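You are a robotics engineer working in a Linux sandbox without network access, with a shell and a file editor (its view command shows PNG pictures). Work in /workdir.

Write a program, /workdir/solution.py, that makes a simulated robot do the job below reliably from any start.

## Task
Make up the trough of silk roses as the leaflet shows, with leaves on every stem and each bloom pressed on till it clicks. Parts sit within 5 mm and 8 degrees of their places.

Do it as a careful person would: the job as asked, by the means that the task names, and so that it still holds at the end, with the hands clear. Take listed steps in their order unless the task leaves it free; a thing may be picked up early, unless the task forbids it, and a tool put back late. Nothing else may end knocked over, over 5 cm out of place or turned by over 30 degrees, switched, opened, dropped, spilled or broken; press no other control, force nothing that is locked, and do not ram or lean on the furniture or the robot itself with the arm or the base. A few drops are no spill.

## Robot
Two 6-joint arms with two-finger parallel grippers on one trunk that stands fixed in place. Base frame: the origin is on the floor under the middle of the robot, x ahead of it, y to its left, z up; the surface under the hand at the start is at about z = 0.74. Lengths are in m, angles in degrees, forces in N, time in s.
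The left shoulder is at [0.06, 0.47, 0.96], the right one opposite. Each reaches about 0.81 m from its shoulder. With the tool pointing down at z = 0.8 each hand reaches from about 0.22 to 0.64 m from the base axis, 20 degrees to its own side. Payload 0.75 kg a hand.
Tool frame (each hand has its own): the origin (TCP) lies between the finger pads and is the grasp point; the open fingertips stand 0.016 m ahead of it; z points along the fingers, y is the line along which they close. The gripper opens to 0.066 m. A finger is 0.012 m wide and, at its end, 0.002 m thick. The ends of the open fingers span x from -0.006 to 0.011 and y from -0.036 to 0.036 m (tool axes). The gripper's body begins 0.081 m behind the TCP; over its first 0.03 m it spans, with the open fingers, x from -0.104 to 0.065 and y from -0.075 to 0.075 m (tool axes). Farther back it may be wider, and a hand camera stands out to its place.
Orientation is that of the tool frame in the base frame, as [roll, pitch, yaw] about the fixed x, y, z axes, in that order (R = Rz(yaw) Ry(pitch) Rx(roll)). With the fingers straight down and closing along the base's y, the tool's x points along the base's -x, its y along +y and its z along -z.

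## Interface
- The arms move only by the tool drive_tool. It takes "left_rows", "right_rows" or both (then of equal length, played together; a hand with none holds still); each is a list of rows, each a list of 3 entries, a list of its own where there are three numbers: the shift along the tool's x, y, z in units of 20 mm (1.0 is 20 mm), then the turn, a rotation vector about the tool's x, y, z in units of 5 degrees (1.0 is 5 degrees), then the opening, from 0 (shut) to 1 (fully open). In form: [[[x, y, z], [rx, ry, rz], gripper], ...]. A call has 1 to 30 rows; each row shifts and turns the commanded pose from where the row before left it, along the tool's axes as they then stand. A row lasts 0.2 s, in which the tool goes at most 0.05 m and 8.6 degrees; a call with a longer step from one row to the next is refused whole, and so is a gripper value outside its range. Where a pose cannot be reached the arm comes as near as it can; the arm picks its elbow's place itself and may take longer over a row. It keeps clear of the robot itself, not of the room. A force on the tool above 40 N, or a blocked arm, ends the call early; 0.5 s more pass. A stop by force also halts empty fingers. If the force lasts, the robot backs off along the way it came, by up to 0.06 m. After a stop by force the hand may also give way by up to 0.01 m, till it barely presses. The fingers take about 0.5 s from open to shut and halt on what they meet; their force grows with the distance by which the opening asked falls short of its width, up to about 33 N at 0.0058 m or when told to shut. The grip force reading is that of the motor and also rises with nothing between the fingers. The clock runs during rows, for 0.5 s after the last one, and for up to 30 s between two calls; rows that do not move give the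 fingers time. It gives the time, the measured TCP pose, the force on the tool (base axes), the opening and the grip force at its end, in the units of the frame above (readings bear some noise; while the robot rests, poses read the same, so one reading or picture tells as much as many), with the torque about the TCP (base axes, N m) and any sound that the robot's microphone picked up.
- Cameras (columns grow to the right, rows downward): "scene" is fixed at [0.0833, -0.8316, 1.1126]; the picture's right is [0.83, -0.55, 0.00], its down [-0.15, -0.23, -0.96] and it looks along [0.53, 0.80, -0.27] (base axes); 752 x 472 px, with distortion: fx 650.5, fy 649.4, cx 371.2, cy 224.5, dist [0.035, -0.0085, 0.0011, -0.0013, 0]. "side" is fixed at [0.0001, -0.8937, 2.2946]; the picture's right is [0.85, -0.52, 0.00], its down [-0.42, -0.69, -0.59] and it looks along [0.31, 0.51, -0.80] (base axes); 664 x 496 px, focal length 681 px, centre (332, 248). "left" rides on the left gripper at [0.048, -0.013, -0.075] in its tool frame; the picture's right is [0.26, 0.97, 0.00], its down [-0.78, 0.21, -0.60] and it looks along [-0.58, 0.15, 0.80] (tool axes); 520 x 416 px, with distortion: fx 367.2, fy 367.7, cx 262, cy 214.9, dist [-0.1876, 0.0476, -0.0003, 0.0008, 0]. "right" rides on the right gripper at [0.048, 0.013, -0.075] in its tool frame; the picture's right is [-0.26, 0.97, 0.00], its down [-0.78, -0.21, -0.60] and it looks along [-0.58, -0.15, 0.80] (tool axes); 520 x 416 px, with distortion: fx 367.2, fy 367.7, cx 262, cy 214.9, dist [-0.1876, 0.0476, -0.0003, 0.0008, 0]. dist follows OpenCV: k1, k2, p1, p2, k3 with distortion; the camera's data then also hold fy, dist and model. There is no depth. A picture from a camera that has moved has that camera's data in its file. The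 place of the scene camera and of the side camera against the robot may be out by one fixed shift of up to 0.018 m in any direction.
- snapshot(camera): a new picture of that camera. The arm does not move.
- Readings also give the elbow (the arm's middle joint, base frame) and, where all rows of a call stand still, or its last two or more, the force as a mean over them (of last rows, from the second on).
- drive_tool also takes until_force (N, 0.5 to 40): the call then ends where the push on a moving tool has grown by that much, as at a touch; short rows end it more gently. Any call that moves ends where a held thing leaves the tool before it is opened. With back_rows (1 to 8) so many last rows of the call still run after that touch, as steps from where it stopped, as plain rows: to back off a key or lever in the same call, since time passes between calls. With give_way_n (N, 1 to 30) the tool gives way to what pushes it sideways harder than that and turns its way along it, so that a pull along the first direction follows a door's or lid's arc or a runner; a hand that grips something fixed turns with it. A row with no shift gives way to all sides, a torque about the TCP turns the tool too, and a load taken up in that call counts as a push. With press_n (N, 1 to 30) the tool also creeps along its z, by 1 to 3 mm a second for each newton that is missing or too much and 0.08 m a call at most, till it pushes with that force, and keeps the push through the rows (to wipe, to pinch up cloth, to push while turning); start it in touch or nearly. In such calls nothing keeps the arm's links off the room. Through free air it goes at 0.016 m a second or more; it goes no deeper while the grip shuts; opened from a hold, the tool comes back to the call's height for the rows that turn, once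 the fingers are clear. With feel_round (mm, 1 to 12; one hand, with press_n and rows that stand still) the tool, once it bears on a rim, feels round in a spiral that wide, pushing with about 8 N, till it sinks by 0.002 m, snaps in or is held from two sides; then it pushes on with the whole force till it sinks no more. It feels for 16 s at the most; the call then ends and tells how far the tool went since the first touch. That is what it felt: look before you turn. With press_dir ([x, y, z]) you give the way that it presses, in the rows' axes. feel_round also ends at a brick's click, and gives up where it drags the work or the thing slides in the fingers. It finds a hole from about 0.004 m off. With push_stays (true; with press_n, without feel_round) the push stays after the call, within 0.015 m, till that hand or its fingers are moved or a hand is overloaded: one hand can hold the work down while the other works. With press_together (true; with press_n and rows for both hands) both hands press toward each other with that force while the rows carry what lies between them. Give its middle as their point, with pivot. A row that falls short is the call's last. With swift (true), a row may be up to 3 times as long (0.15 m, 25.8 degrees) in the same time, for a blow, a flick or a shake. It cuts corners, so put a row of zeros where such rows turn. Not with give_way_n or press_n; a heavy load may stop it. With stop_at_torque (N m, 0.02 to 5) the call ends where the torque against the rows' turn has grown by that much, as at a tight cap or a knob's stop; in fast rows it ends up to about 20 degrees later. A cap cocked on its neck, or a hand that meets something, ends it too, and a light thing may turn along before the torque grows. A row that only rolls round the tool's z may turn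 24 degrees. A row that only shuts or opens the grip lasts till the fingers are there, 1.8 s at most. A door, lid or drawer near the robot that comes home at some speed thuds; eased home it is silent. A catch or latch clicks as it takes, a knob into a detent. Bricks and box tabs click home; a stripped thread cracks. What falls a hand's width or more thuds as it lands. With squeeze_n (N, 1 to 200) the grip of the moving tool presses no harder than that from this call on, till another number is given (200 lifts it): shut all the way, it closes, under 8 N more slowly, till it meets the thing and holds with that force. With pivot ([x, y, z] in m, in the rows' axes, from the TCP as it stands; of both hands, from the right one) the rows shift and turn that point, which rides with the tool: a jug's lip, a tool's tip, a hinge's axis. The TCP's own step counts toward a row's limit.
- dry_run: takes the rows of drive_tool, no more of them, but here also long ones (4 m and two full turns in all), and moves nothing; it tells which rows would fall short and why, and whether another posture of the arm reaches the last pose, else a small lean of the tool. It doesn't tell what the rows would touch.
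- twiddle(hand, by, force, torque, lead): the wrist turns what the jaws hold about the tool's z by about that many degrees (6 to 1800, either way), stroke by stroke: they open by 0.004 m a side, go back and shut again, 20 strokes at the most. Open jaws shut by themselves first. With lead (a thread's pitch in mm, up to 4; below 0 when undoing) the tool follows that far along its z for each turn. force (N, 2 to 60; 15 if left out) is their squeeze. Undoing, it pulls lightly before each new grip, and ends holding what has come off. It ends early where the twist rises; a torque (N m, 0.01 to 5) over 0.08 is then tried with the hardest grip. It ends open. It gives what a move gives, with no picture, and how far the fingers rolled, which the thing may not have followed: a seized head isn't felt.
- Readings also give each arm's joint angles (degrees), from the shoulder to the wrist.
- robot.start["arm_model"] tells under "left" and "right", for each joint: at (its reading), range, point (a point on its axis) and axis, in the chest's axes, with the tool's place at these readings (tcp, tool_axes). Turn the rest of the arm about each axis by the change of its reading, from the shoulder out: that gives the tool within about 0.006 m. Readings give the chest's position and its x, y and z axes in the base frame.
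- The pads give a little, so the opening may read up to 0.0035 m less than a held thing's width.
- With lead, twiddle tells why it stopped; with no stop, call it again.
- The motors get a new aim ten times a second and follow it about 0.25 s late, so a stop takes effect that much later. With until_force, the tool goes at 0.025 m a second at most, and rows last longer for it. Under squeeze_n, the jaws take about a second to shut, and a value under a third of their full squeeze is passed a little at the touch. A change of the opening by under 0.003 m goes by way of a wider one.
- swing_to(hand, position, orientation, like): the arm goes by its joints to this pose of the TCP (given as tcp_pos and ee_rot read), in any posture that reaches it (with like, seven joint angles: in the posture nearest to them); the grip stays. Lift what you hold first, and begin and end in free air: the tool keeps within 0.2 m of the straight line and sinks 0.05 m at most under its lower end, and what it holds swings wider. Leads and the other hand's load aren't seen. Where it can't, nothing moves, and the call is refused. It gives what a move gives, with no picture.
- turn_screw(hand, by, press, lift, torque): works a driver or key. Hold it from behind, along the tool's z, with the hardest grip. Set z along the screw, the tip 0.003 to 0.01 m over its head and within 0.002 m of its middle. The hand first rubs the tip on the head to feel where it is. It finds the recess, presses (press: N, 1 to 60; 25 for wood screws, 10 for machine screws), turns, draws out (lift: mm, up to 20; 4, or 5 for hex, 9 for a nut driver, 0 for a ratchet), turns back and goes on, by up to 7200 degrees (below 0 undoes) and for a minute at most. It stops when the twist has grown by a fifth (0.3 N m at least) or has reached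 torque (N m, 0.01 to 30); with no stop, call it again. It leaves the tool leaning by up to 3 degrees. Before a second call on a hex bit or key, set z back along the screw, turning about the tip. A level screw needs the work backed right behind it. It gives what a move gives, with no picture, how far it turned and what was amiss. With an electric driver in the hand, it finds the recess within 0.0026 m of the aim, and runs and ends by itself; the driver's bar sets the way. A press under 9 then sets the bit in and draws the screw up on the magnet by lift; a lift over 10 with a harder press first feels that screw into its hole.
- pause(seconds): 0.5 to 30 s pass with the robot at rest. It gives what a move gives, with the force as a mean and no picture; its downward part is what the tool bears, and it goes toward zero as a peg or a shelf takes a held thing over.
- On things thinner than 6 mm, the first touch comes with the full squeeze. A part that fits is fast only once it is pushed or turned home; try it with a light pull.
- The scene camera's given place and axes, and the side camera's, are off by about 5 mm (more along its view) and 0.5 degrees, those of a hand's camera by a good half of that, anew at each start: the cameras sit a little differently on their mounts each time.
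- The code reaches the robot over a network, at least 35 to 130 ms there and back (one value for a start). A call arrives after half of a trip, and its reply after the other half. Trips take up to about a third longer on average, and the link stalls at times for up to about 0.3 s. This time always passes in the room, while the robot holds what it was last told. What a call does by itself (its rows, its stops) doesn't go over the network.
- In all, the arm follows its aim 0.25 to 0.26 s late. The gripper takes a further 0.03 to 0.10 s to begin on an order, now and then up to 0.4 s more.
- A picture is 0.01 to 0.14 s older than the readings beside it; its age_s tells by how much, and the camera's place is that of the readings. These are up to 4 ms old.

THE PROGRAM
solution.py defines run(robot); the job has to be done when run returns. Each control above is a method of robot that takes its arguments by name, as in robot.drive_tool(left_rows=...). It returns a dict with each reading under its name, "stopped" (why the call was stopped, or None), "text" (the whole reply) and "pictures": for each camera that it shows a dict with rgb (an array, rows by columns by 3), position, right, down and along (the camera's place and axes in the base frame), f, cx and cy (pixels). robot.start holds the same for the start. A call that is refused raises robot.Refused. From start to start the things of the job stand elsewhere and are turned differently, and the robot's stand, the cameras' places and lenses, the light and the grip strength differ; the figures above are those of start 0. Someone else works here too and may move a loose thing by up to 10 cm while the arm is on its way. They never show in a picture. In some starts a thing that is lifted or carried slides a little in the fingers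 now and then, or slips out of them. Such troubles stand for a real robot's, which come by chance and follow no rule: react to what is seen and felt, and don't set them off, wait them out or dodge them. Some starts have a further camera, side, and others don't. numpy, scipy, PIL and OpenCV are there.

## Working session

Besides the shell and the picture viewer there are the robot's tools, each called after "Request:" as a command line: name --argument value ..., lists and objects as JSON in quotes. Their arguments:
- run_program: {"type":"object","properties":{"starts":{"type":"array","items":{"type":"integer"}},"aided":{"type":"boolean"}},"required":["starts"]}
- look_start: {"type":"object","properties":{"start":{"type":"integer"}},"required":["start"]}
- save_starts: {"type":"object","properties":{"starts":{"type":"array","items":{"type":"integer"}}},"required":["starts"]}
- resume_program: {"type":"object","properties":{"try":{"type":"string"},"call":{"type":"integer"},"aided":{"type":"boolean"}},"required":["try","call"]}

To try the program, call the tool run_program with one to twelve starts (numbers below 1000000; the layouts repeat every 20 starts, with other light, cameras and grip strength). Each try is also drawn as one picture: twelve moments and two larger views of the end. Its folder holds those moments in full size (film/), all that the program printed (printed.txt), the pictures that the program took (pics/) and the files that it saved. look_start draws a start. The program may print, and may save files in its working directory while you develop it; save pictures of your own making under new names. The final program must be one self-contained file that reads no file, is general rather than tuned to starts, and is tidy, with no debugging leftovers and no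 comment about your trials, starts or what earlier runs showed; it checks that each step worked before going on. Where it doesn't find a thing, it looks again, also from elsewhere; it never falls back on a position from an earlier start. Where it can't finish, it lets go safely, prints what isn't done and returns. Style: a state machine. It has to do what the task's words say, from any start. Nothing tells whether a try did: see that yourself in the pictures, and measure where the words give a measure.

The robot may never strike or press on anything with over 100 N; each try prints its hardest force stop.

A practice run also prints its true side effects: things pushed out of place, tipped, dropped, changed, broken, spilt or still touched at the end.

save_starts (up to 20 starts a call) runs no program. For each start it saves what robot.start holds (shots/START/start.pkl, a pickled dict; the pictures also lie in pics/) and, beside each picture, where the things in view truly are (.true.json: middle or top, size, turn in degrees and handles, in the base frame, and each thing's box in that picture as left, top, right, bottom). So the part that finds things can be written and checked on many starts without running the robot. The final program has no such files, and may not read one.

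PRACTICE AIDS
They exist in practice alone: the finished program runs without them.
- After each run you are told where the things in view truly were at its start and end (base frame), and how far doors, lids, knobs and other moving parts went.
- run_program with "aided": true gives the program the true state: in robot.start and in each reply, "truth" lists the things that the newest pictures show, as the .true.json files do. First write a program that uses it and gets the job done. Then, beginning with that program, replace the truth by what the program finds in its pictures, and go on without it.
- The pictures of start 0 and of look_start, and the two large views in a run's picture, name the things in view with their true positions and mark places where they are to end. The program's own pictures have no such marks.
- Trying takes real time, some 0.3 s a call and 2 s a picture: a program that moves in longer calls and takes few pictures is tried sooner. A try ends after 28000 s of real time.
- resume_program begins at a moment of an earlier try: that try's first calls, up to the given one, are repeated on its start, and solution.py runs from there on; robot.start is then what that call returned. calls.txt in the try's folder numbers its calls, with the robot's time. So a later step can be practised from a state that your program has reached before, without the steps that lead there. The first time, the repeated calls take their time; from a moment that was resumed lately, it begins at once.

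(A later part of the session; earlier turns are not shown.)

```bash
cd /workdir; cat src/j_job.py
```

```text
# ---------------------------------------------------------------- the job

TABLE = 0.74
# Joint angles (degrees) from which a hand's camera surveys the table from above, and from the side.
HIGH_LOOKS = [[49, -5, 115, 13, 37, 8], [6, -42, 145, 39, 60, 16], [46, 21, 74, -17, 74, 135], [-2, 26, 70, 20, 107, -2],
              [70, 18, 80, -14, 102, 26], [42, 28, 62, 4, 94, -26], [32, 33, 56, -9, 109, -58], [15, 43, 36, -3, 106, -120],
              [26, 36, 49, 12, 86, -99], [25, 36, 44, 25, 84, -118], [-3, -15, 125, 32, 48, -135], [22, -28, 133, -25, 55, -35]]
LOW_LOOKS = [[32, 5, 119, 10, 28, -15], [42, 2, 124, -46, 46, 86], [19, -10, 138, 0, 22, 0], [2, -3, 131, 45, 34, -70],
             [-12, -4, 130, 42, 32, -62], [6, -14, 138, -8, 16, 12]]
# The leaflet's steps after the holder: each kind from the ends of the row to its middle.
SORTS = {"stem": ("short", "medium", "long"), "whorl": ("leaf",) * 3, "bloom": ("cream", "red", "pink")}
STEPS = [(kind, sorts[min(slot, 5 - slot)], slot) for kind, sorts in SORTS.items() for slot in (0, 5, 1, 4, 2, 3)]
# When all roses are made they are inspected in rounds, and set upright where a bloom is so far from its place.
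INSPECTION, LEANING = sorted(STEPS[-6:], key=lambda step: step[2]), (0.003, 0.0037, 0.004, 0.0045)
# Heights over the seat at which a part is lined up, and depths at which it is checked on its way home.
LINE_UP = {"stem": HOVER, "whorl": 0.016, "bloom": 0.014}
STAGES = {"stem": (0.009, 0.025, 0.04), "whorl": (0.008, 0.02, 0.041), "bloom": (0.007, 0.012, 0.015, 0.018, 0.021)}
# Offsets (ahead, aside) with which one try after the other aims.
NUDGES = 0.0015 * np.array([[0, 0], [0, 0], [1, 0], [-1, 0], [0, 1], [0, -1], [2, 0], [-2, 0]])
PATIENCE = 6    # troubles in one step


class Job:
    """The state machine: each state is a method that gives the name of the next."""

    def __init__(self, robot):
        self.rig = Rig(robot)
        self.scene = Scene(TABLE + 0.01)
        self.planner = Planner(self.rig, self.scene)
        self.steps, self.rounds, self.leaning, self.touched = list(STEPS), list(LEANING), np.inf, True
        self.bias = np.zeros(3)
        self.part = self.plan = self.holds = self.spin = None
        self.views = []
        self.calibrated = self.seated = False
        self.tries = self.troubles = 0

    def work(self, state="survey"):
        while state:
            given_up = self.troubles > PATIENCE and state in ("survey", "search", "choose", "verify")
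            state = self.step("finish" if given_up else state)

    def step(self, state):
        try:
            return getattr(self, state)()
        except (Trouble, self.rig.robot.Refused) as trouble:
            print(f"{state}: {trouble}")
            self.troubles += 1
            return "recover" if self.troubles <= PATIENCE + 2 else "report" if state == "finish" else "finish"

    def both_views(self):
        return [self.rig.look(hand) for hand in HANDS]

    def nudge(self):
        return NUDGES[self.tries % len(NUDGES)]

    # ---- finding things

    def looks(self, postures):
        """Postures to look from; after each trouble they lie a little elsewhere."""
        return (np.array(postures) + [4 * np.sin(2.0 * self.troubles), 0, 0, 0, 0, 10 * np.sin(self.troubles)]) * DEG

    def survey(self):
        rig, views = self.rig, []
        for hand in HANDS:
            rig.anchor(hand)
        for postures in zip(self.looks(HIGH_LOOKS + LOW_LOOKS), self.looks(HIGH_LOOKS[6:] + HIGH_LOOKS[:6] + LOW_LOOKS)):
            rig.play({hand: rig.sweep(hand, q) for hand, q in zip(HANDS, postures)})
            views += self.both_views()
        landmarks = Landmarks(rig.arms, self.scene.board)
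        if not landmarks.calibrate(views):
            raise Trouble("the cameras' sightings don't agree")
        self.scene.board, self.calibrated = landmarks.board, True
        return self.take_stock(views)

    def search(self):
        views = []
        for hand in HANDS:
            for q in self.looks(HIGH_LOOKS + LOW_LOOKS):
                if (way := self.planner.route(hand, q)) is not None:
                    self.rig.follow(hand, way)
                    views.append(self.rig.look(hand))
            self.planner.travel(hand, REST)
        return self.take_stock(views)

    def take_stock(self, views):
        scene = self.scene
        for view in views:
            view.place()
        loose = find_parts(views, scene.board)
        if self.seated or (scene.trough is not None and self.holder_seated(views)):
            loose = [part for part in loose if cdist([part.base[:2]], scene.holes[:, :2]).min() > 0.04]
        else:
            scene.trough = find_trough(views, scene.board)
            scene.holes = find_holder(views, scene.board + HOLDER_HEIGHT)
        scene.parts = [part for part in scene.parts if part.slot is not None] + loose
        scene.note_stands()
        if scene.trough is None or scene.holes is None:
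            raise Trouble("the trough or the holder isn't found")
        return "choose" if self.seated else "grip_holder"

    # ---- the holder

    def holder_poses(self, holes, height=0.0):
        return {hand: raised(on_row(hold, holes), height) for hand, hold in self.holds.items()}

    def carry(self, holes, height, speed, free=True):
        self.rig.move(speed, free, **{hand: [pose] for hand, pose in self.holder_poses(holes, height).items()})

    def held_holes(self):
        """Where the holes of the carried holder are by the hands' poses."""
        ends = [self.rig.arms[hand].pose()[0] - self.holds[hand][0][2] * UP for hand in HANDS]
        offsets = [self.holds[hand][0][0] for hand in HANDS]
        return row_of_holes(ends[0] + (ends[1] - ends[0]) * offsets[0] / (offsets[0] - offsets[1]), ends[0] - ends[1])

    def holding_holder(self):
        return all(arm.grip == 0 and 0.034 < arm.width < 0.045 for arm in self.rig.arms.values())

    def holder_seated(self, views):
        holes, count = adjust_row(views, self.scene.trough, [0.002, 0.002, 0.002])
        if count >= 4 and np.abs(holes - self.scene.trough).max() < 0.004:
            self.scene.holes, self.seated = holes, True
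            self.tries = self.troubles = 0
        return self.seated

    def grip_holder(self):
        rig, scene = self.rig, self.scene
        self.holds = {}
        for hand in HANDS:
            choice = self.planner.holder_grip(hand)
            rig.arms[hand].grip = HOLDER_OPENING / OPEN
            self.planner.travel(hand, choice.posture)
            self.holds[hand] = choice.what
        scene.holes, count = adjust_row(self.both_views(), scene.holes, [0.005, 0.005, 0.0003])
        if count < 4:
            raise Trouble("the holder isn't where it was")
        self.carry(scene.holes, 0.025, 0.015)
        rig.settle(0.001, **self.holder_poses(scene.holes))
        rig.open(squeeze=30, left=0, right=0)
        if not self.holding_holder():
            raise Trouble("the hands missed the holder")
        self.carry(scene.holes, 0.078, 0.012, free=False)
        return "seat_holder"

    def seat_holder(self):
        rig, scene = self.rig, self.scene
        self.carry(scene.trough, 0.056, 0.02)
        expected = self.held_holes()
        seen, count = adjust_row(self.both_views(), expected, [0.0005, 0.002, 0.002])
        goal = scene.trough + expected - seen + np.r_[self.nudge(), 0]
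        rig.settle(**self.holder_poses(goal, 0.043))
        for height in (0.028, 0.001):
            self.carry(goal, height, 0.005, free=False)
            if (self.held_holes() - goal)[:, 2].max() > height + 0.005:
                self.tries += 1
                raise Trouble("the holder catches on the trough")
        rig.open(left=HOLDER_OPENING, right=HOLDER_OPENING)
        self.carry(goal, 0.07, 0.015, free=False)
        scene.holes, self.holds = goal, None
        if not self.holder_seated(self.both_views()):
            raise Trouble("the holder isn't seen in its place")
        return "choose"

    # ---- fetching stems, whorls and blooms

    def choose(self):
        if not self.steps and self.touched and self.rounds:
            self.steps, self.leaning, self.touched = list(INSPECTION), self.rounds.pop(0), False
        if not self.steps:
            return "finish"
        kind, sort, slot = self.steps[0]
        self.views = []
        if self.scene.fitted(kind, slot):
            return "verify"
        parts = [part for part in self.scene.parts if (part.kind, part.sort, part.slot) == (kind, sort, None)]
        if not parts:
            raise Trouble(f"no {sort} {kind} is found")
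        self.plan = self.planner.fetch(parts, slot)
        if self.plan.posture is None:
            raise Trouble(f"no {sort} {kind} can be reached")
        return "pick"

    def spot(self, part, view):
        """Make sure that a part is still in its place, and find that place finely."""
        if part.kind == "whorl":
            hubs = find_rings(view, "bore", part.base[2] + WHORL_HEIGHT, part.base, 0.01)
            if hubs:
                part.base = hubs[0] - WHORL_HEIGHT * UP
            return bool(hubs)
        petals = view.sample(part.base + part.shape[None, :, :3] * [0.5, 0.5, 1])[0]
        return stand_up(part, [view]) > 0 or petal_colour(np.median(petals, 0)) == part.sort

    def grasp(self, part, hand, grip, dip, spin):
        """Bring the fingers to a part from a little way back, and shut them on it."""
        arm, pose = self.rig.arms[hand], tool_for(hold_of(part, grip, dip), *part.line(), spin)
        self.rig.move(0.012, **{hand: [backed(pose, 0.025)]})
        self.rig.settle(0.0008, **{hand: pose})
        self.rig.open(squeeze=grip.squeeze, **{hand: 0})
        if not grip.widths[0] < arm.width < grip.widths[1]:
            raise Trouble(f"the {hand} hand missed the {part}")
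        part.change_hands(arm, grip)
        part.base[1] = part.axis[1] = 0
        self.part = part

    def holding(self):
        part = self.part
        return part is not None and part.grip.widths[0] < part.arm.width < part.grip.widths[1]

    def check_hold(self):
        if not self.holding():
            raise Trouble(f"the {self.part} has slipped")

    def pick(self):
        part, hand, grip, dip, spin, passing = self.plan.what
        arm = self.rig.arms[hand]
        arm.grip = grip.opening / OPEN
        self.planner.travel(hand, self.plan.posture)
        if not self.spot(part, self.rig.look(hand)):
            raise Trouble(f"the {part} isn't where it was")
        self.grasp(part, hand, grip, dip, spin)
        self.rig.move(0.012, False, **{hand: [raised(arm.pose(), 0.05)]})
        self.check_hold()
        self.rig.sounds.clear()
        return "hand_over" if passing else "approach"

    def gauge(self, views):
        """Measure how the part lies in the fingers; more widely where it may have slid in them."""
        part, slid = self.part, self.tries > 0
        if part.grip == PETALS and len(views) > 1:
            slid |= locate_calyx(part, views) > 0.004
        if part.kind == "stem":
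            pivot, passes = part.grip.height % part.length, [(0.012, 0.25, 0.1)] * slid + [(0.006, 0.08, 0.04)]
        else:
            pivot, passes = 0.005, [(0.005, 0.25, 0.06), (0.003, 0.08, 0.03)] if slid else [(0.005, 0.08, 0.015)]
        for reach, lean, tilt in passes if part.kind != "whorl" else ():
            if seen := [sight for view in views for sight in sight_part(view, part, part.rod, reach, lean, "base")]:
                adjust_part(part, seen, pivot, [0.002, part.grip.play, 0.002], [tilt, tilt if part.grip == PETALS else 0.005, tilt])

    def hand_over(self):
        rig, planner, part = self.rig, self.planner, self.part
        giver, taker, grip, given = part.arm.hand, OTHER[part.arm.hand], GRIPS[part.kind][2], part.grip
        meeting = planner.meeting(part, self.steps[0][2])
        planner.travel(giver, meeting.posture)
        dip, spin, posture = meeting.what
        planner.travel(taker, planner.outlook(taker, part.line()[0] + grip.height / 2 * UP, 5, [-spin]).posture)
        self.gauge(self.both_views())
        rig.arms[taker].grip = grip.opening / OPEN
        planner.travel(taker, posture)
        self.gauge([rig.look(taker)])
        self.grasp(part, taker, grip, dip, spin)
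        rig.open(**{giver: given.opening})
        rig.move(0.015, False, **{giver: [backed(rig.arms[giver].pose(), 0.07)]})
        self.check_hold()
        return "approach"

    # ---- fitting them

    def seat_pose(self, depth, nudge=(0, 0)):
        """The tool's pose that has the held part so deep in its seat."""
        kind, _, slot = self.steps[0]
        axis = UP if kind == "stem" else self.scene.fitted("stem", slot).axis
        place = self.scene.mouth(kind, slot) - depth * axis + rot(UP * self.spin * DEG)[:, :2] @ nudge
        return tool_for((self.part.base, self.part.axis), place, axis, self.spin)

    def watch(self, bearings):
        """Bring a free hand's camera to where it sees the work from another side than some bearings; gives the hand."""
        (kind, _, slot), part = self.steps[0], self.part
        target, elevation, hands, room = self.scene.holes[slot] + 0.012 * UP, 26, HANDS, []
        if stem := self.scene.fitted("stem", slot):
            target, elevation = stem.base + (stem.length - 0.008) * stem.axis, 10
        if part is not None:
            home, hands = self.seat_pose(TRAVEL[kind]), [OTHER[part.arm.hand]]
            room = [part.arm.balls(part.arm.solve(*pose)[0], part.grip.opening) for pose in (home, backed(home))]
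        outlooks = {hand: self.planner.outlook(hand, target, elevation, bearings, slot, room) for hand in hands}
        hand = min(hands, key=lambda h: outlooks[h].cost)
        self.rig.arms[hand].grip = 1.0
        self.planner.travel(hand, outlooks[hand].posture)
        return hand

    def rose_seen(self):
        """Measure the stem at work in the views taken; true if two show its top, and one its newest part on it."""
        scene, (kind, _, slot) = self.scene, self.steps[0]
        stem, newest = scene.fitted("stem", slot), scene.fitted(kind, slot)
        count = sight_rose(stem, scene.trough[slot], self.views, scene.fitted("bloom", slot) is not None)
        scene.thread(slot)
        return count > 1 and (newest in (None, stem)
                              or any(sight_part(view, newest, newest.rod, 0.003, 0.03) for view in self.views))

    def measure_rose(self):
        """Look from more sides until the rose is seen well."""
        hole = self.scene.holes[self.steps[0][2]]
        while not self.rose_seen():
            if len(self.views) > 4:
                return False
            self.views.append(self.rig.look(self.watch([bearing(hole - view.p) for view in self.views])))
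        return True

    def approach(self):
        part, (kind, _, slot) = self.part, self.steps[0]
        choice = self.planner.fit(part.arm.hand, kind, slot, part.grip, (part.base, part.axis))
        self.planner.travel(part.arm.hand, choice.posture)
        self.spin = choice.what
        self.watch([self.spin])
        return "align"

    def align(self):
        scene, hand, (kind, _, slot) = self.scene, self.part.arm.hand, self.steps[0]
        self.rig.move(SLOW, False, **{hand: [self.seat_pose(-LINE_UP[kind])]})
        self.check_hold()
        self.views = self.both_views()
        if kind == "stem":
            scene.holes, seen = adjust_row(self.views, scene.holes, [0.0007, 0.0007, 0.0003])
        else:
            seen = self.measure_rose()
        if not seen:
            raise Trouble(f"the seat of the {self.part} isn't seen")
        self.gauge(self.views)
        self.rig.settle(**{hand: self.seat_pose(-0.004, self.nudge())})
        return "press"

    def press(self):
        rig, part, (kind, _, slot) = self.rig, self.part, self.steps[0]
        for depth in STAGES[kind]:
            rig.move(0.0035, False, **{part.arm.hand: [self.seat_pose(depth, self.nudge())]})
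            if self.clicked():
                return "release"
            sunk = (self.scene.mouth(kind, slot) - part.line()[0])[2]
            if not min(depth, TRAVEL[kind]) - 0.005 < sunk < TRAVEL[kind] + 0.004:
                break
        else:
            if kind != "bloom":
                return "release"
        self.tries += 1
        if self.tries % 4 == 0:
            raise Trouble(f"the {part} won't go home")
        return "align"

    def clicked(self):
        return self.part.kind == "bloom" and self.rig.heard("snap", "click")

    def release(self):
        rig, scene, part, slot = self.rig, self.scene, self.part, self.steps[0][2]
        arm = part.arm
        upright = np.r_[(scene.plumb(slot) + self.bias)[:2], part.line()[0][2]]
        rig.settle(0.0005, **{arm.hand: tool_for((part.base, part.axis), upright, UP, self.spin)})
        rig.open(**{arm.hand: part.grip.opening})
        part.change_hands(None)
        part.slot, self.part, self.spin = slot, None, None
        rig.move(0.012, False, **{arm.hand: [backed(arm.pose())]})
        if self.leaning < np.inf:
            rig.open(**{arm.hand: OPEN})
        self.views = self.both_views()
        return "verify"

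    def verify(self):
        scene, (kind, _, slot) = self.scene, self.steps[0]
        part = scene.fitted(kind, slot)
        if not self.measure_rose():
            if self.troubles and kind != "bloom":
                scene.parts.remove(part)
            raise Trouble(f"the {part} isn't seen in its place")
        if kind == "bloom" and np.linalg.norm(scene.lean(slot)) > self.leaning and self.tries < PATIENCE:
            return "straighten"
        self.steps.pop(0)
        self.tries = self.troubles = 0
        self.bias = np.zeros(3)
        return "choose"

    def straighten(self):
        """Take a leaning rose lightly by its calyx. It tips a little as it is let go, so later tries aim against that."""
        scene, slot, dip = self.scene, self.steps[0][2], GENTLE.dips[0]
        bloom = scene.fitted("bloom", slot)
        if self.tries:
            self.bias = np.clip(self.bias - 0.3 * scene.lean(slot), -0.0015, 0.0015)
        self.tries, self.touched = self.tries + 1, True
        choices = {hand: self.planner.pick(hand, bloom, GENTLE, dip) for hand in HANDS}
        hand = min(HANDS, key=lambda h: choices[h].cost)
        self.rig.arms[hand].grip = GENTLE.opening / OPEN
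        self.planner.travel(hand, choices[hand].posture)
        self.spin = choices[hand].what
        aside = heading(self.spin + 90)
        bloom.put(bloom.base + aside * ((scene.plumb(slot) - bloom.base) @ aside), UP)
        self.grasp(bloom, hand, GENTLE, dip, self.spin)
        return "release"

    # ---- troubles and the end

    def recover(self):
        """Draw back from whatever went wrong, and take the step up again from what the hands still hold."""
        rig, part = self.rig, self.part
        for hand in HANDS:
            rig.anchor(hand)
        if not self.calibrated:
            return "survey"
        if self.holds and self.holding_holder():
            self.carry(self.held_holes(), self.scene.trough[0, 2] + 0.056 - self.held_holes()[0, 2], SLOW, free=False)
            return "seat_holder" if self.troubles % 3 and self.troubles <= PATIENCE else "put_back"
        if part is not None and (part.slot is not None or self.clicked()):
            return "release"
        if part is not None and not self.holding():
            self.scene.parts.remove(part)
            part = self.part = None
        if part is not None and self.spin is not None:
            rig.move(SLOW, False, **{part.arm.hand: [self.seat_pose(-HOVER)]})
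        self.spin = self.holds = None
        self.clear_hands()
        if part is None:
            return "search" if self.steps and not self.scene.fitted(self.steps[0][0], self.steps[0][2]) else "choose"
        if self.troubles > PATIENCE or (part.kind == "whorl" and self.troubles % 2 == 0):
            return "put_down"
        return "hand_over" if self.plan.what[-1] and part.arm.hand == self.plan.what[1] else "approach"

    def put_back(self):
        """Set the holder down where it came from."""
        self.carry(self.scene.holes, 0.078, SLOW, free=False)
        self.carry(self.scene.holes, 0, SLOW, free=False)
        self.holds = None
        self.clear_hands()
        return "search"

    def put_down(self):
        """Lay the held part on the board, from where it can be taken with a fresh grip."""
        hand, choice = self.part.arm.hand, self.planner.parking(self.part)
        self.planner.travel(hand, choice.posture)
        self.rig.move(SLOW, False, **{hand: [choice.what]})
        self.part.change_hands(None)
        self.part, self.tries = None, 0
        self.clear_hands()
        return "search"

    def clear_hands(self):
        """Take the empty hands out of the work."""
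        rig = self.rig
        empty = [hand for hand in HANDS if not self.planner.load(rig.arms[hand])]
        shut = {hand: min(rig.arms[hand].width + 0.02, OPEN) for hand in empty if rig.arms[hand].grip == 0}
        if shut:
            rig.open(**shut)
        for hand in empty:
            if self.planner.room(hand) < 0.012:
                rig.move(0.012, False, **{hand: [backed(rig.arms[hand].pose())]})
        for hand in empty:
            self.planner.travel(hand, REST)
        rig.open(**dict.fromkeys(empty, OPEN))

    def finish(self):
        if self.part is not None:
            self.part.change_hands(None)
        self.part = None
        self.clear_hands()
        return "report"

    def report(self):
        missing = [f"{sort} {kind} in place {slot + 1}" for kind, sort, slot in STEPS if not self.scene.fitted(kind, slot)]
        missing = missing or [f"check of rose {slot + 1}" for _, _, slot in self.steps]
        missing = missing or [f"rose {slot + 1} upright" for slot in range(6) if np.linalg.norm(self.scene.lean(slot)) > 0.005]
        print("Not done: " + ", ".join(["holder in the trough"] * (not self.seated) + missing) if missing else "Done.")


def run(robot):
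    Job(robot).work()
```

```bash
cd /workdir; cat src/c_view.py src/d_cal.py; cat dev/devbase.py
```

```text
# ---------------------------------------------------------------- pictures

class View:
    """A picture of a hand's camera, placed in the room by its arm's calibration."""

    def __init__(self, arm, picture):
        self.arm, self.width = arm, arm.width
        self.rgb = picture["rgb"].astype(np.float32)
        self.K = np.array([[picture["f"], 0, picture["cx"]],
                           [0, picture.get("fy", picture["f"]), picture["cy"]], [0, 0, 1.0]])
        self.dist = np.array(picture.get("dist", np.zeros(5)), float)
        R = orthonormal(np.column_stack([picture[k] for k in ("right", "down", "along")])) @ arm.mount[1].T
        self.q = arm.solve(picture["position"] - R @ arm.mount[0], R, true=False)[0]
        self.place()

    @cached_property
    def clear(self):
        """1 where the picture shows anything but the black hands."""
        high = self.rgb.max(2)
        black = np.float32((high < 95) & (high - self.rgb.min(2) < 0.3 * high + 4))
        return 1 - cv2.dilate(cv2.morphologyEx(black, cv2.MORPH_OPEN, np.ones((5, 5))), np.ones((7, 7)))

    @cached_property
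    def green(self):
        return greenness(cv2.GaussianBlur(self.rgb, (0, 0), 0.7))

    def place(self):
        self.p, self.R = self.arm.camera(self.q)

    def pixels(self, x):
        """Pixels of points given in the camera's axes."""
        z = np.maximum(x[..., 2], 1e-4)
        a, b = x[..., 0] / z, x[..., 1] / z
        r2 = a * a + b * b
        k1, k2, p1, p2, _ = self.dist
        gain = 1 + k1 * r2 + k2 * r2 * r2
        u = np.stack([a * gain + 2 * p1 * a * b + p2 * (r2 + 2 * a * a),
                      b * gain + p1 * (r2 + 2 * b * b) + 2 * p2 * a * b], -1)
        return np.where((r2 < 2)[..., None], u * self.K[[0, 1], [0, 1]] + self.K[:2, 2], -99)

    def project(self, points):
        return self.pixels((points - self.p) @ self.R)

    def sample(self, points, image=None):
        """What the picture shows at a 2-D array of points; 0 outside the picture."""
        u = self.project(points).astype(np.float32)
        return cv2.remap(self.rgb if image is None else image, u[..., 0], u[..., 1], cv2.INTER_LINEAR)


def greenness(rgb):
    """0 for grey, wood, petals and the black hands; 1 for stems and leaves."""
    r, g, b = np.moveaxis(rgb, -1, 0)
    return np.clip(((2 * g - r - b) / (r + g + b + 25) - 0.085) / 0.09, 0, 1)


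def at_pixels(image, u):
    return map_coordinates(image, [u[..., 1], u[..., 0]], order=1, mode="nearest")


def peak(score):
    """The highest place of a 2-D score, between its cells; None at the border."""
    i, j = np.unravel_index(score.argmax(), score.shape)
    if not (0 < i < score.shape[0] - 1 and 0 < j < score.shape[1] - 1):
        return None
    lines = score[i - 1:i + 2, j], score[i, j - 1:j + 2]
    return np.array([i, j]) + [0.5 * (a - c) / min(a - 2 * b + c, -1e-9) for a, b, c in lines]


# Outer radius, brightness around it, the mix of colours in which a ring shows best, and how far out it is looked at.
RING_LOOK = {"eyelet": (0.0066, 0.3, [0, 0, 1], 0.0095), "hub": (0.0062, 0.45, [0, 0.4, 0.6], 0.0095),
             "bore": (0.0062, 0.6, [0, 0.4, 0.6], 0.0045)}


def ring_template(kind, step):
    outer, around, _, reach = RING_LOOK[kind]
    k = np.arange(-int(reach / step), int(reach / step) + 1) * step
    r = np.hypot(k[:, None], k)
    beyond = lambda radius: np.clip((r - radius) / 0.0014 + 0.5, 0, 1)
    return (beyond(0.0034) + beyond(outer) * (around - 1)).astype(np.float32)


def find_rings(view, kind, z, near=None, radius=0.03):
    """Middles of the holder's eyelets or of the whorls' hubs, taken to lie level at height z."""
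    height = view.p[2] - z
    reach = min(height / np.tan(22 * DEG), np.sqrt(max(0.55 ** 2 - height ** 2, 0)))
    middle, half = (view.p, reach) if near is None else (near, radius + 0.01)
    if half < 0.015 or height < 0.02:
        return []
    x, y = (np.arange(c - half, c + half, 0.001) for c in middle[:2])
    grey = view.rgb @ np.float32(RING_LOOK[kind][2])
    template = ring_template(kind, 0.001)
    score = cv2.matchTemplate(view.sample(grid(x, y, z), grey), template, cv2.TM_CCOEFF_NORMED)
    circles = np.array([heading(a) for a in range(0, 360, 15)]) * np.c_[[0.0012, 0.005, RING_LOOK[kind][3]]][..., None]
    fine, found = np.arange(-28, 29) * 0.0004, []
    for i, j in np.argwhere((score > 0.5) & (score == maximum_filter(score, 9))) + len(template) // 2:
        c = np.array([x[i], y[j], z])
        hole, ring, around = view.sample(c + circles) + 6
        white = np.median(ring[:, 0]) > 1.75 * np.median(around[:, 0])
        if (np.hypot(*(c - view.p)[:2]) > reach or greenness(around - 6).mean() < 0.8 or white != (kind == "eyelet")
                or np.percentile(ring[:, 1], 10) < 1.15 * hole[:, 1].mean()):
            continue
        close = cv2.matchTemplate(view.sample(c + grid(fine, fine, 0), grey), ring_template(kind, 0.0004),
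                                  cv2.TM_CCOEFF_NORMED)
        best = peak(close)
        if best is not None and close.max() > 0.7:
            found.append(c + np.r_[(best - (len(close) - 1) / 2) * 0.0004, 0])
    return found


# ---------------------------------------------------------------- calibration

# Three straight outline edges of a finger, as (tool x, outward from the pad, tool z) at both ends.
FINGER_EDGES = 0.001 * np.array([[[8.5, 3.63, 12.76], [15.52, 17.86, -21.03]],
                                 [[7.4, 0.13, 15.48], [-0.04, -0.02, 15.18]],
                                 [[-3.0, 0.38, 11.58], [-21.16, 5.43, -39.47]]])
RING_HEIGHT = {"eyelet": HOLDER_HEIGHT, "hub": WHORL_HEIGHT}


def finger_points(width):
    along = np.linspace(0, 1, 14)[:, None]
    edge = FINGER_EDGES[:, :1] + along * (FINGER_EDGES[:, 1:] - FINGER_EDGES[:, :1]) + [0, width / 2, 0]
    return np.stack([edge, edge * [1, -1, 1]])


def fit_mount(arm, views):
    """Find the camera's seat on the hand from the open fingers' outline; gives its information matrix."""
    view = views[0]
    image = cv2.GaussianBlur(np.max([v.rgb.mean(2) for v in views], 0), (0, 0), 0.7)
    points, free = finger_points(view.width), np.r_[CAM_SHIFT, CAM_TURN]

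    def project(x, e):
        return view.pixels((x - arm.mount[0] - e[:3]) @ rot(e[3:]) @ arm.mount[1])

    e = np.zeros(6)
    for span in (30, 15, 8, 4, 3):
        u = project(points, e)
        normal = unit(np.gradient(u, axis=2))[..., ::-1] * [1, -1]
        inside = project(points.mean((1, 2), keepdims=True) * [1, 1, 0], e)
        normal *= np.sign(((u - inside) * normal).sum(-1))[:, :, :1, None]
        steps = np.arange(-span, span + 0.01, 0.25)
        line = u[..., None, :] + normal[..., None, :] * steps[:, None]
        dark, light = (at_pixels(image, line + s * normal[..., None, :]) for s in (-1, 1))
        rise = (light - dark) * (dark < 130)
        share = np.maximum(rise - 0.6 * rise.max(-1, keepdims=True), 0) + 1e-9
        offset = (share * steps).sum(-1) / share.sum(-1)
        seen = (rise.max(-1) > 25) & (u > 4).all(-1) & (u < np.array(image.shape[::-1]) - 5).all(-1)
        J = np.stack([((project(points, e + 1e-6 * d) - u) * normal).sum(-1)[seen] for d in np.eye(6)], -1) / 1e-6
        step = np.zeros(6)
        for _ in range(8):
            trust = 1 / (1 + ((offset[seen] - J @ step) / (span / 5)) ** 2)
            information = (J.T * trust) @ J
            prior = np.diag(ERROR_SPREAD[free] ** -2)
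            step = np.linalg.solve(information + prior, (J.T * trust) @ offset[seen] - prior @ e)
        e += step
    arm.error[free] = e
    return e, information + prior


class Landmarks:
    """Rings seen from many postures; adjusts their places and the arms' errors together."""

    def __init__(self, arms, board):
        self.arms, self.board = arms, board
        self.kinds, self.places, self.sightings, self.mounts = [], [], [], {}

    def note(self, view, index, point):
        self.sightings.append((view, index, unit((point - view.p) @ view.R)))

    def match(self, view, gate):
        """Tie a view's rings to known landmarks by their common shift; the others become new ones."""
        found, known = self.rings_in(view), range(len(self.places))

        def pairs(shift):
            return [(i, k) for i, (kind, point) in enumerate(found) for k in known
                    if self.kinds[k] == kind and np.hypot(*(self.places[k] - point - shift)[:2]) < min(gate, 0.012)]

        shifts = [self.places[k] - point for _, point in found for k in known]
        shifts = [s for s in shifts if np.hypot(*s[:2]) < gate] + [np.zeros(3)]
        shift = max(shifts, key=lambda s: len(pairs(s)) - np.hypot(*s[:2]) / 0.03)
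        tied = dict(pairs(shift))
        for i, (kind, point) in enumerate(found):
            if i not in tied and all(np.hypot(*(self.places[k] - point - shift)[:2]) > 0.025 for k in known):
                tied[i] = len(self.places)
                self.kinds.append(kind)
                self.places.append(point + shift)
            if i in tied:
                self.note(view, tied[i], point)

    def equations(self):
        """Misses in pixels of all sightings, and their slopes by each unknown."""
        n = len(ERROR_SPREAD)
        J = np.zeros((len(self.sightings), 3, 2 * n + 1 + 3 * len(self.places)))
        miss, slopes = np.zeros((len(self.sightings), 3)), {}
        for row, (view, k, ray) in enumerate(self.sightings):
            arm = view.arm
            if view not in slopes:
                view.place()
                _, R, points, axes = arm.true_chain(view.q)
                turn = np.vstack([axes, np.zeros((3, 3)), R.T, np.zeros((3, 3)), np.eye(3)[:2]])
                about = np.vstack([points, [view.p] * 9, points[[1, 1]]])
                shift = cross(turn, view.p - about)
                shift[CAM_SHIFT], shift[FOOT_SHIFT] = R.T, np.eye(3)
                slopes[view] = shift, turn
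            shift, turn = slopes[view]
            sight = self.places[k] - view.p
            across = (np.eye(3) - np.outer(ray, ray)) @ view.R.T * view.K[0, 0] / np.linalg.norm(sight)
            miss[row] = across @ sight
            first = n * HANDS.index(arm.hand)
            J[row, :, first:first + n] = -across @ (shift + cross(turn, sight)).T
            J[row, :, 2 * n + 1 + 3 * k:2 * n + 4 + 3 * k] = across
        return miss, J

    def adjust(self, rounds, scale):
        """Gauss-Newton steps; gives the misses before the last one."""
        n = len(ERROR_SPREAD)
        for _ in range(rounds):
            miss, J = self.equations()
            size = np.linalg.norm(miss, axis=1)
            trust = 1 / np.sqrt(1 + (size / scale) ** 2) / 0.3
            A, b = (J * trust[:, None, None]).reshape(-1, J.shape[2]), (miss * trust[:, None]).ravel()
            H, g = A.T @ A, A.T @ b
            for i, hand in enumerate(HANDS):
                prior, mean, own = np.diag(ERROR_SPREAD ** -2), np.zeros(n), slice(i * n, i * n + n)
                mean[6:12], prior[6:12, 6:12] = self.mounts[hand]
                H[own, own] += prior
                g[own] += prior @ (self.arms[hand].error - mean)
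            H[2 * n:, 2 * n:] += np.eye(len(H) - 2 * n) / 0.1 ** 2
            for k, (kind, place) in enumerate(zip(self.kinds, self.places)):
                level = np.zeros(len(H))
                level[[2 * n, 2 * n + 3 + 3 * k]] = np.array([-1, 1]) / 0.0003
                H += np.outer(level, level)
                g += level * (place[2] - self.board - RING_HEIGHT[kind]) / 0.0003
            step = -np.linalg.solve(H, g)
            for i, hand in enumerate(HANDS):
                self.arms[hand].error += step[i * n:i * n + n]
            self.board += step[2 * n]
            self.places = list(np.reshape(self.places, (-1, 3)) + step[2 * n + 1:].reshape(-1, 3))
        return size

    def rings_in(self, view):
        view.place()
        return [(kind, c) for kind, height in RING_HEIGHT.items()
                for c in find_rings(view, kind, self.board + height)]

    def calibrate(self, views):
        """Begin with the views that show all six eyelets, which can't be mistaken. True if all sightings then agree."""
        for arm in self.arms.values():
            arm.error[:] = 0
            self.mounts[arm.hand] = fit_mount(arm, [v for v in views if v.arm is arm])
        rows = {view: sorted((c for kind, c in self.rings_in(view) if kind == "eyelet"), key=lambda c: c[1]) for view in views}
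        whole = [view for view, row in rows.items()
                 if len(row) == 6 and np.abs(np.linalg.norm(np.diff(row, axis=0), axis=1) - HOLE_PITCH).max() < 0.015]
        if not whole:
            return False
        self.kinds, self.places = ["eyelet"] * 6, list(np.mean([rows[view] for view in whole], 0))
        for view in whole:
            for k, point in enumerate(rows[view]):
                self.note(view, k, point)
        self.adjust(5, 100)
        for view in sorted((view for view in views if view not in whole), key=lambda view: -len(rows[view])):
            self.match(view, 0.028)
            self.adjust(2, 5)
        self.adjust(3, 2)
        self.kinds, self.places, self.sightings = [], [], []
        for view in views:
            self.match(view, 0.005)
        misses = self.adjust(5, 0.7) if self.sightings else []
        good = [view.arm.hand for (view, _, _), miss in zip(self.sightings, misses) if miss < 0.7]
        return len(good) > 0.75 * len(misses) and min(map(good.count, HANDS)) >= 30




# ================= development wrapper (not part of the final program)
import pickle, time, os, traceback, io
np.set_printoptions(precision=4, suppress=True, linewidth=200)
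_LOG=open('log.txt','w')
def say(*a): _print(*a,file=_LOG,flush=True)
_print=print
def print(*a): say('PRINT',*a)
def mm(v): return (np.asarray(v)*1e3).round(1)
def which():
    return int(os.getcwd().split('start')[-1].split('_')[0])
class Spy:
    """Wraps the robot: counts calls, keeps the last truth."""
    def __init__(s,robot):
        s.r=robot; s.start=robot.start; s.n=0; s.truth={}; s.t=0; s.Refused=robot.Refused; s.t0=time.time()
    def __getattr__(s,name):
        def f(**kw):
            try: r=getattr(s.r,name)(**kw)
            finally: s.n+=1
            if name!='snapshot':
                s.t=r.get('t',s.t)
                ex=[l for l in r['text'].split('\n') if l and not any(l.startswith(k) for k in('t:','left_','right_','chest','left joints allow','right joints allow'))]
                if r['stopped'] or (ex and name!='dry_run'): say('   call',s.n,name,'t',r.get('t'),'|',r['stopped'],'|',ex)
            s.truth=r.get('truth') or s.truth
            return r
        return f
_KEEP=('Job','Rig','Arm','Part','Scene','Planner','Grip','Choice','View')
class _P(pickle.Pickler):
    def persistent_id(s,o):
        if isinstance(o,Spy): return 'robot'
        if isinstance(o,type) and o.__name__ in _KEEP: return o.__name__
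    def reducer_override(s,o):
        if type(o).__name__ in _KEEP:
            if isinstance(o,tuple): return (type(o),tuple(o))
            return (object.__new__,(type(o),),o.__dict__)
        return NotImplemented
class _U(pickle.Unpickler):
    def persistent_load(s,k): return s.robot if k=='robot' else globals()[k]
def load_job(f,robot=None):
    u=_U(open(f,'rb')); u.robot=robot; return u.load()
def things(job):
    T=job.rig.robot.truth; return T.get('things',[]) if isinstance(T,dict) else T
def truth_of(job,part):
    b,a=part.line(); c=b+a*part.length/2
    L=[t for t in things(job) if part.kind in t['name'].split()[-1]]
    if not L: return ''
    t=min(L,key=lambda t:np.linalg.norm(t['centre']-c)); d=t['centre']-c
    return f"true-est {mm(d)} tilt {t['tilt']}/{angle_between(a,UP):.1f}" if np.linalg.norm(d)<.04 else 'no truth'
_look=Rig.look; _state=['']
def look(rig,hand):
    v=_look(rig,hand); v.call=rig.robot.n
    pickle.dump(dict(hand=hand,png=cv2.imencode('.jpg',v.rgb[:,:,::-1].astype(np.uint8),[1,98,cv2.IMWRITE_JPEG_SAMPLING_FACTOR,cv2.IMWRITE_JPEG_SAMPLING_FACTOR_444])[1] if JPEG else None,rgb=None if JPEG else v.rgb.astype(np.uint8),K=v.K,dist=v.dist,q=v.q,p=v.p,R=v.R,width=v.width,qs={h:a.q for h,a in rig.arms.items()},widths={h:a.width for h,a in rig.arms.items()},truth=rig.robot.truth,call=rig.robot.n),open(f'v_{rig.robot.n:04d}_{_state[0]}_{hand}.pkl','wb')); return v
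Rig.look=look; JPEG=True
def align_frame(job):
    """aided runs: turn and shift the calibrated frame on to the true one so that truth can be compared"""
    S=job.scene
    if S.trough is None or S.holes is None: return
    P0=np.array([[.46,.01+(k-2.5)*.06,.8043] for k in range(6)]+[[.47,y,.749] for y in(.405,.33,.255)]+[[.44,y,.749] for y in(-.235,-.31,-.385)])
    P=np.vstack([S.holes]+[p.base for p in S.parts if p.kind=='whorl']); d=np.linalg.norm(P[None]-P0[:,None],axis=2); ok=d.min(1)<.015; P=P[d.argmin(1)][ok]; P0=P0[ok]; a=P-P.mean(0); b=P0-P0.mean(0)
    yaw=np.arctan2((a[:,0]*b[:,1]-a[:,1]*b[:,0]).sum(),(a[:,:2]*b[:,:2]).sum()); G=rot(UP*yaw); t=P0.mean(0)-G@P.mean(0)
    say('frame',round(yaw/DEG,2),mm(t))
    for arm in job.rig.arms.values():
        p=G@arm.pose()[0]+t; arm.error[0]+=yaw*arm.axes[0][2]; arm.error[FOOT_SHIFT]+=p-arm.pose()[0]
    S.board+=t[2]; S.trough=S.trough@G.T+t; S.stands[:,:3]=S.stands[:,:3]@G.T+t
    if S.holes is not None: S.holes=S.holes@G.T+t
    for p in S.parts: p.base=G@p.base+t
_step=Job.step; STOP=lambda job,state: False
def step(job,state):
    R=job.rig.robot; _state[0]=state
    keep,job.views=job.views,[]
    with open(f's_{R.n:04d}_{state}.pkl','wb') as f: _P(f).dump(job)
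    job.views=keep
    if STOP(job,state): return None
    c0=time.process_time(); n0=R.n; st=job.steps[0] if job.steps and job.seated else ''
    nxt=_step(job,state); info=''
    if state=='survey':
        align_frame(job); S=job.scene; info=f'board {S.board:.4f} trough {mm(S.trough[[0,5],:2].ravel()) if S.trough is not None else None} '+' '.join(f'{p.sort}({p.base[0]*1e3:.0f},{p.base[1]*1e3:.0f})' for p in S.parts)
    elif state=='choose' and nxt=='pick': w=job.plan.what; info=f'{st} cost {job.plan.cost:.1f} from {w[0].base[:2].round(3)} {w[1]} dip {w[3]} spin {w[4]:.0f} pass {w[5]} q {(job.plan.posture/DEG).round()}'
    elif state=='seat_holder': info=f'{mm((job.scene.holes-job.scene.trough)[[0,5]].ravel())}'
    elif state=='approach' and nxt=='align': info=f'spin {job.spin:.0f} '+' '.join(str((a.q/DEG).round()) for a in job.rig.arms.values())
    elif state=='verify' and job.scene.fitted(st[0],st[2]):
        p=job.scene.fitted('stem',st[2]); info=f'{st[0]} {st[2]} views {len(job.views)} top off {mm(p.base+p.length*p.axis-job.scene.trough[st[2]]-(p.length-HOLE_DEPTH)*UP)} foot {mm(p.base+.02*p.axis-job.scene.trough[st[2]])[:2]} bias {mm(job.bias)[:2]} {truth_of(job,p)} | {truth_of(job,job.scene.fitted(st[0],st[2])) if st[0]!="stem" else ""}'
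    elif job.part is not None and job.part.arm is not None:
        p=job.part; g=p.grip; dip=np.arctan2(-p.axis[2],-p.axis[0])/DEG
        info=f'w {p.arm.width} hold {mm(p.base+g.height%p.length*p.axis-g.point)} dip {dip:.1f} '+(truth_of(job,p) if state=='align' else '')
        if state=='align': info+=f' views {len(job.views)}'
        if state=='press': info+=f' depth {mm((job.scene.mouth(st[0],st[2])-p.line()[0]))}'
    say(f'{n0} {state}->{nxt} t={R.t:.0f} cpu {time.process_time()-c0:.1f} {info}')
    return nxt
Job.step=step
RESUME=None
def run(robot):
    try:
        spy=Spy(robot)
        if RESUME:
            f=RESUME() if callable(RESUME) else RESUME; job=load_job(f,spy); n,state=os.path.basename(f)[2:-4].split('_',1); spy.n=int(n); job.rig.take(robot.start); job.work(state)
        else: job=Job(spy); job.work()
        _print('left',len(job.steps),'t',spy.t,*([mm(job.scene.lean(k))[:2] for k in range(6)] if not job.steps else [])); say('LEAN',*([mm(job.scene.lean(k))[:2] for k in range(6)] if not job.steps else [])); say('END left',len(job.steps),'t',spy.t,'wall',round(time.time()-spy.t0))
    except Exception: say(traceback.format_exc()); _print('EXC',traceback.format_exc()[-100:])
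```

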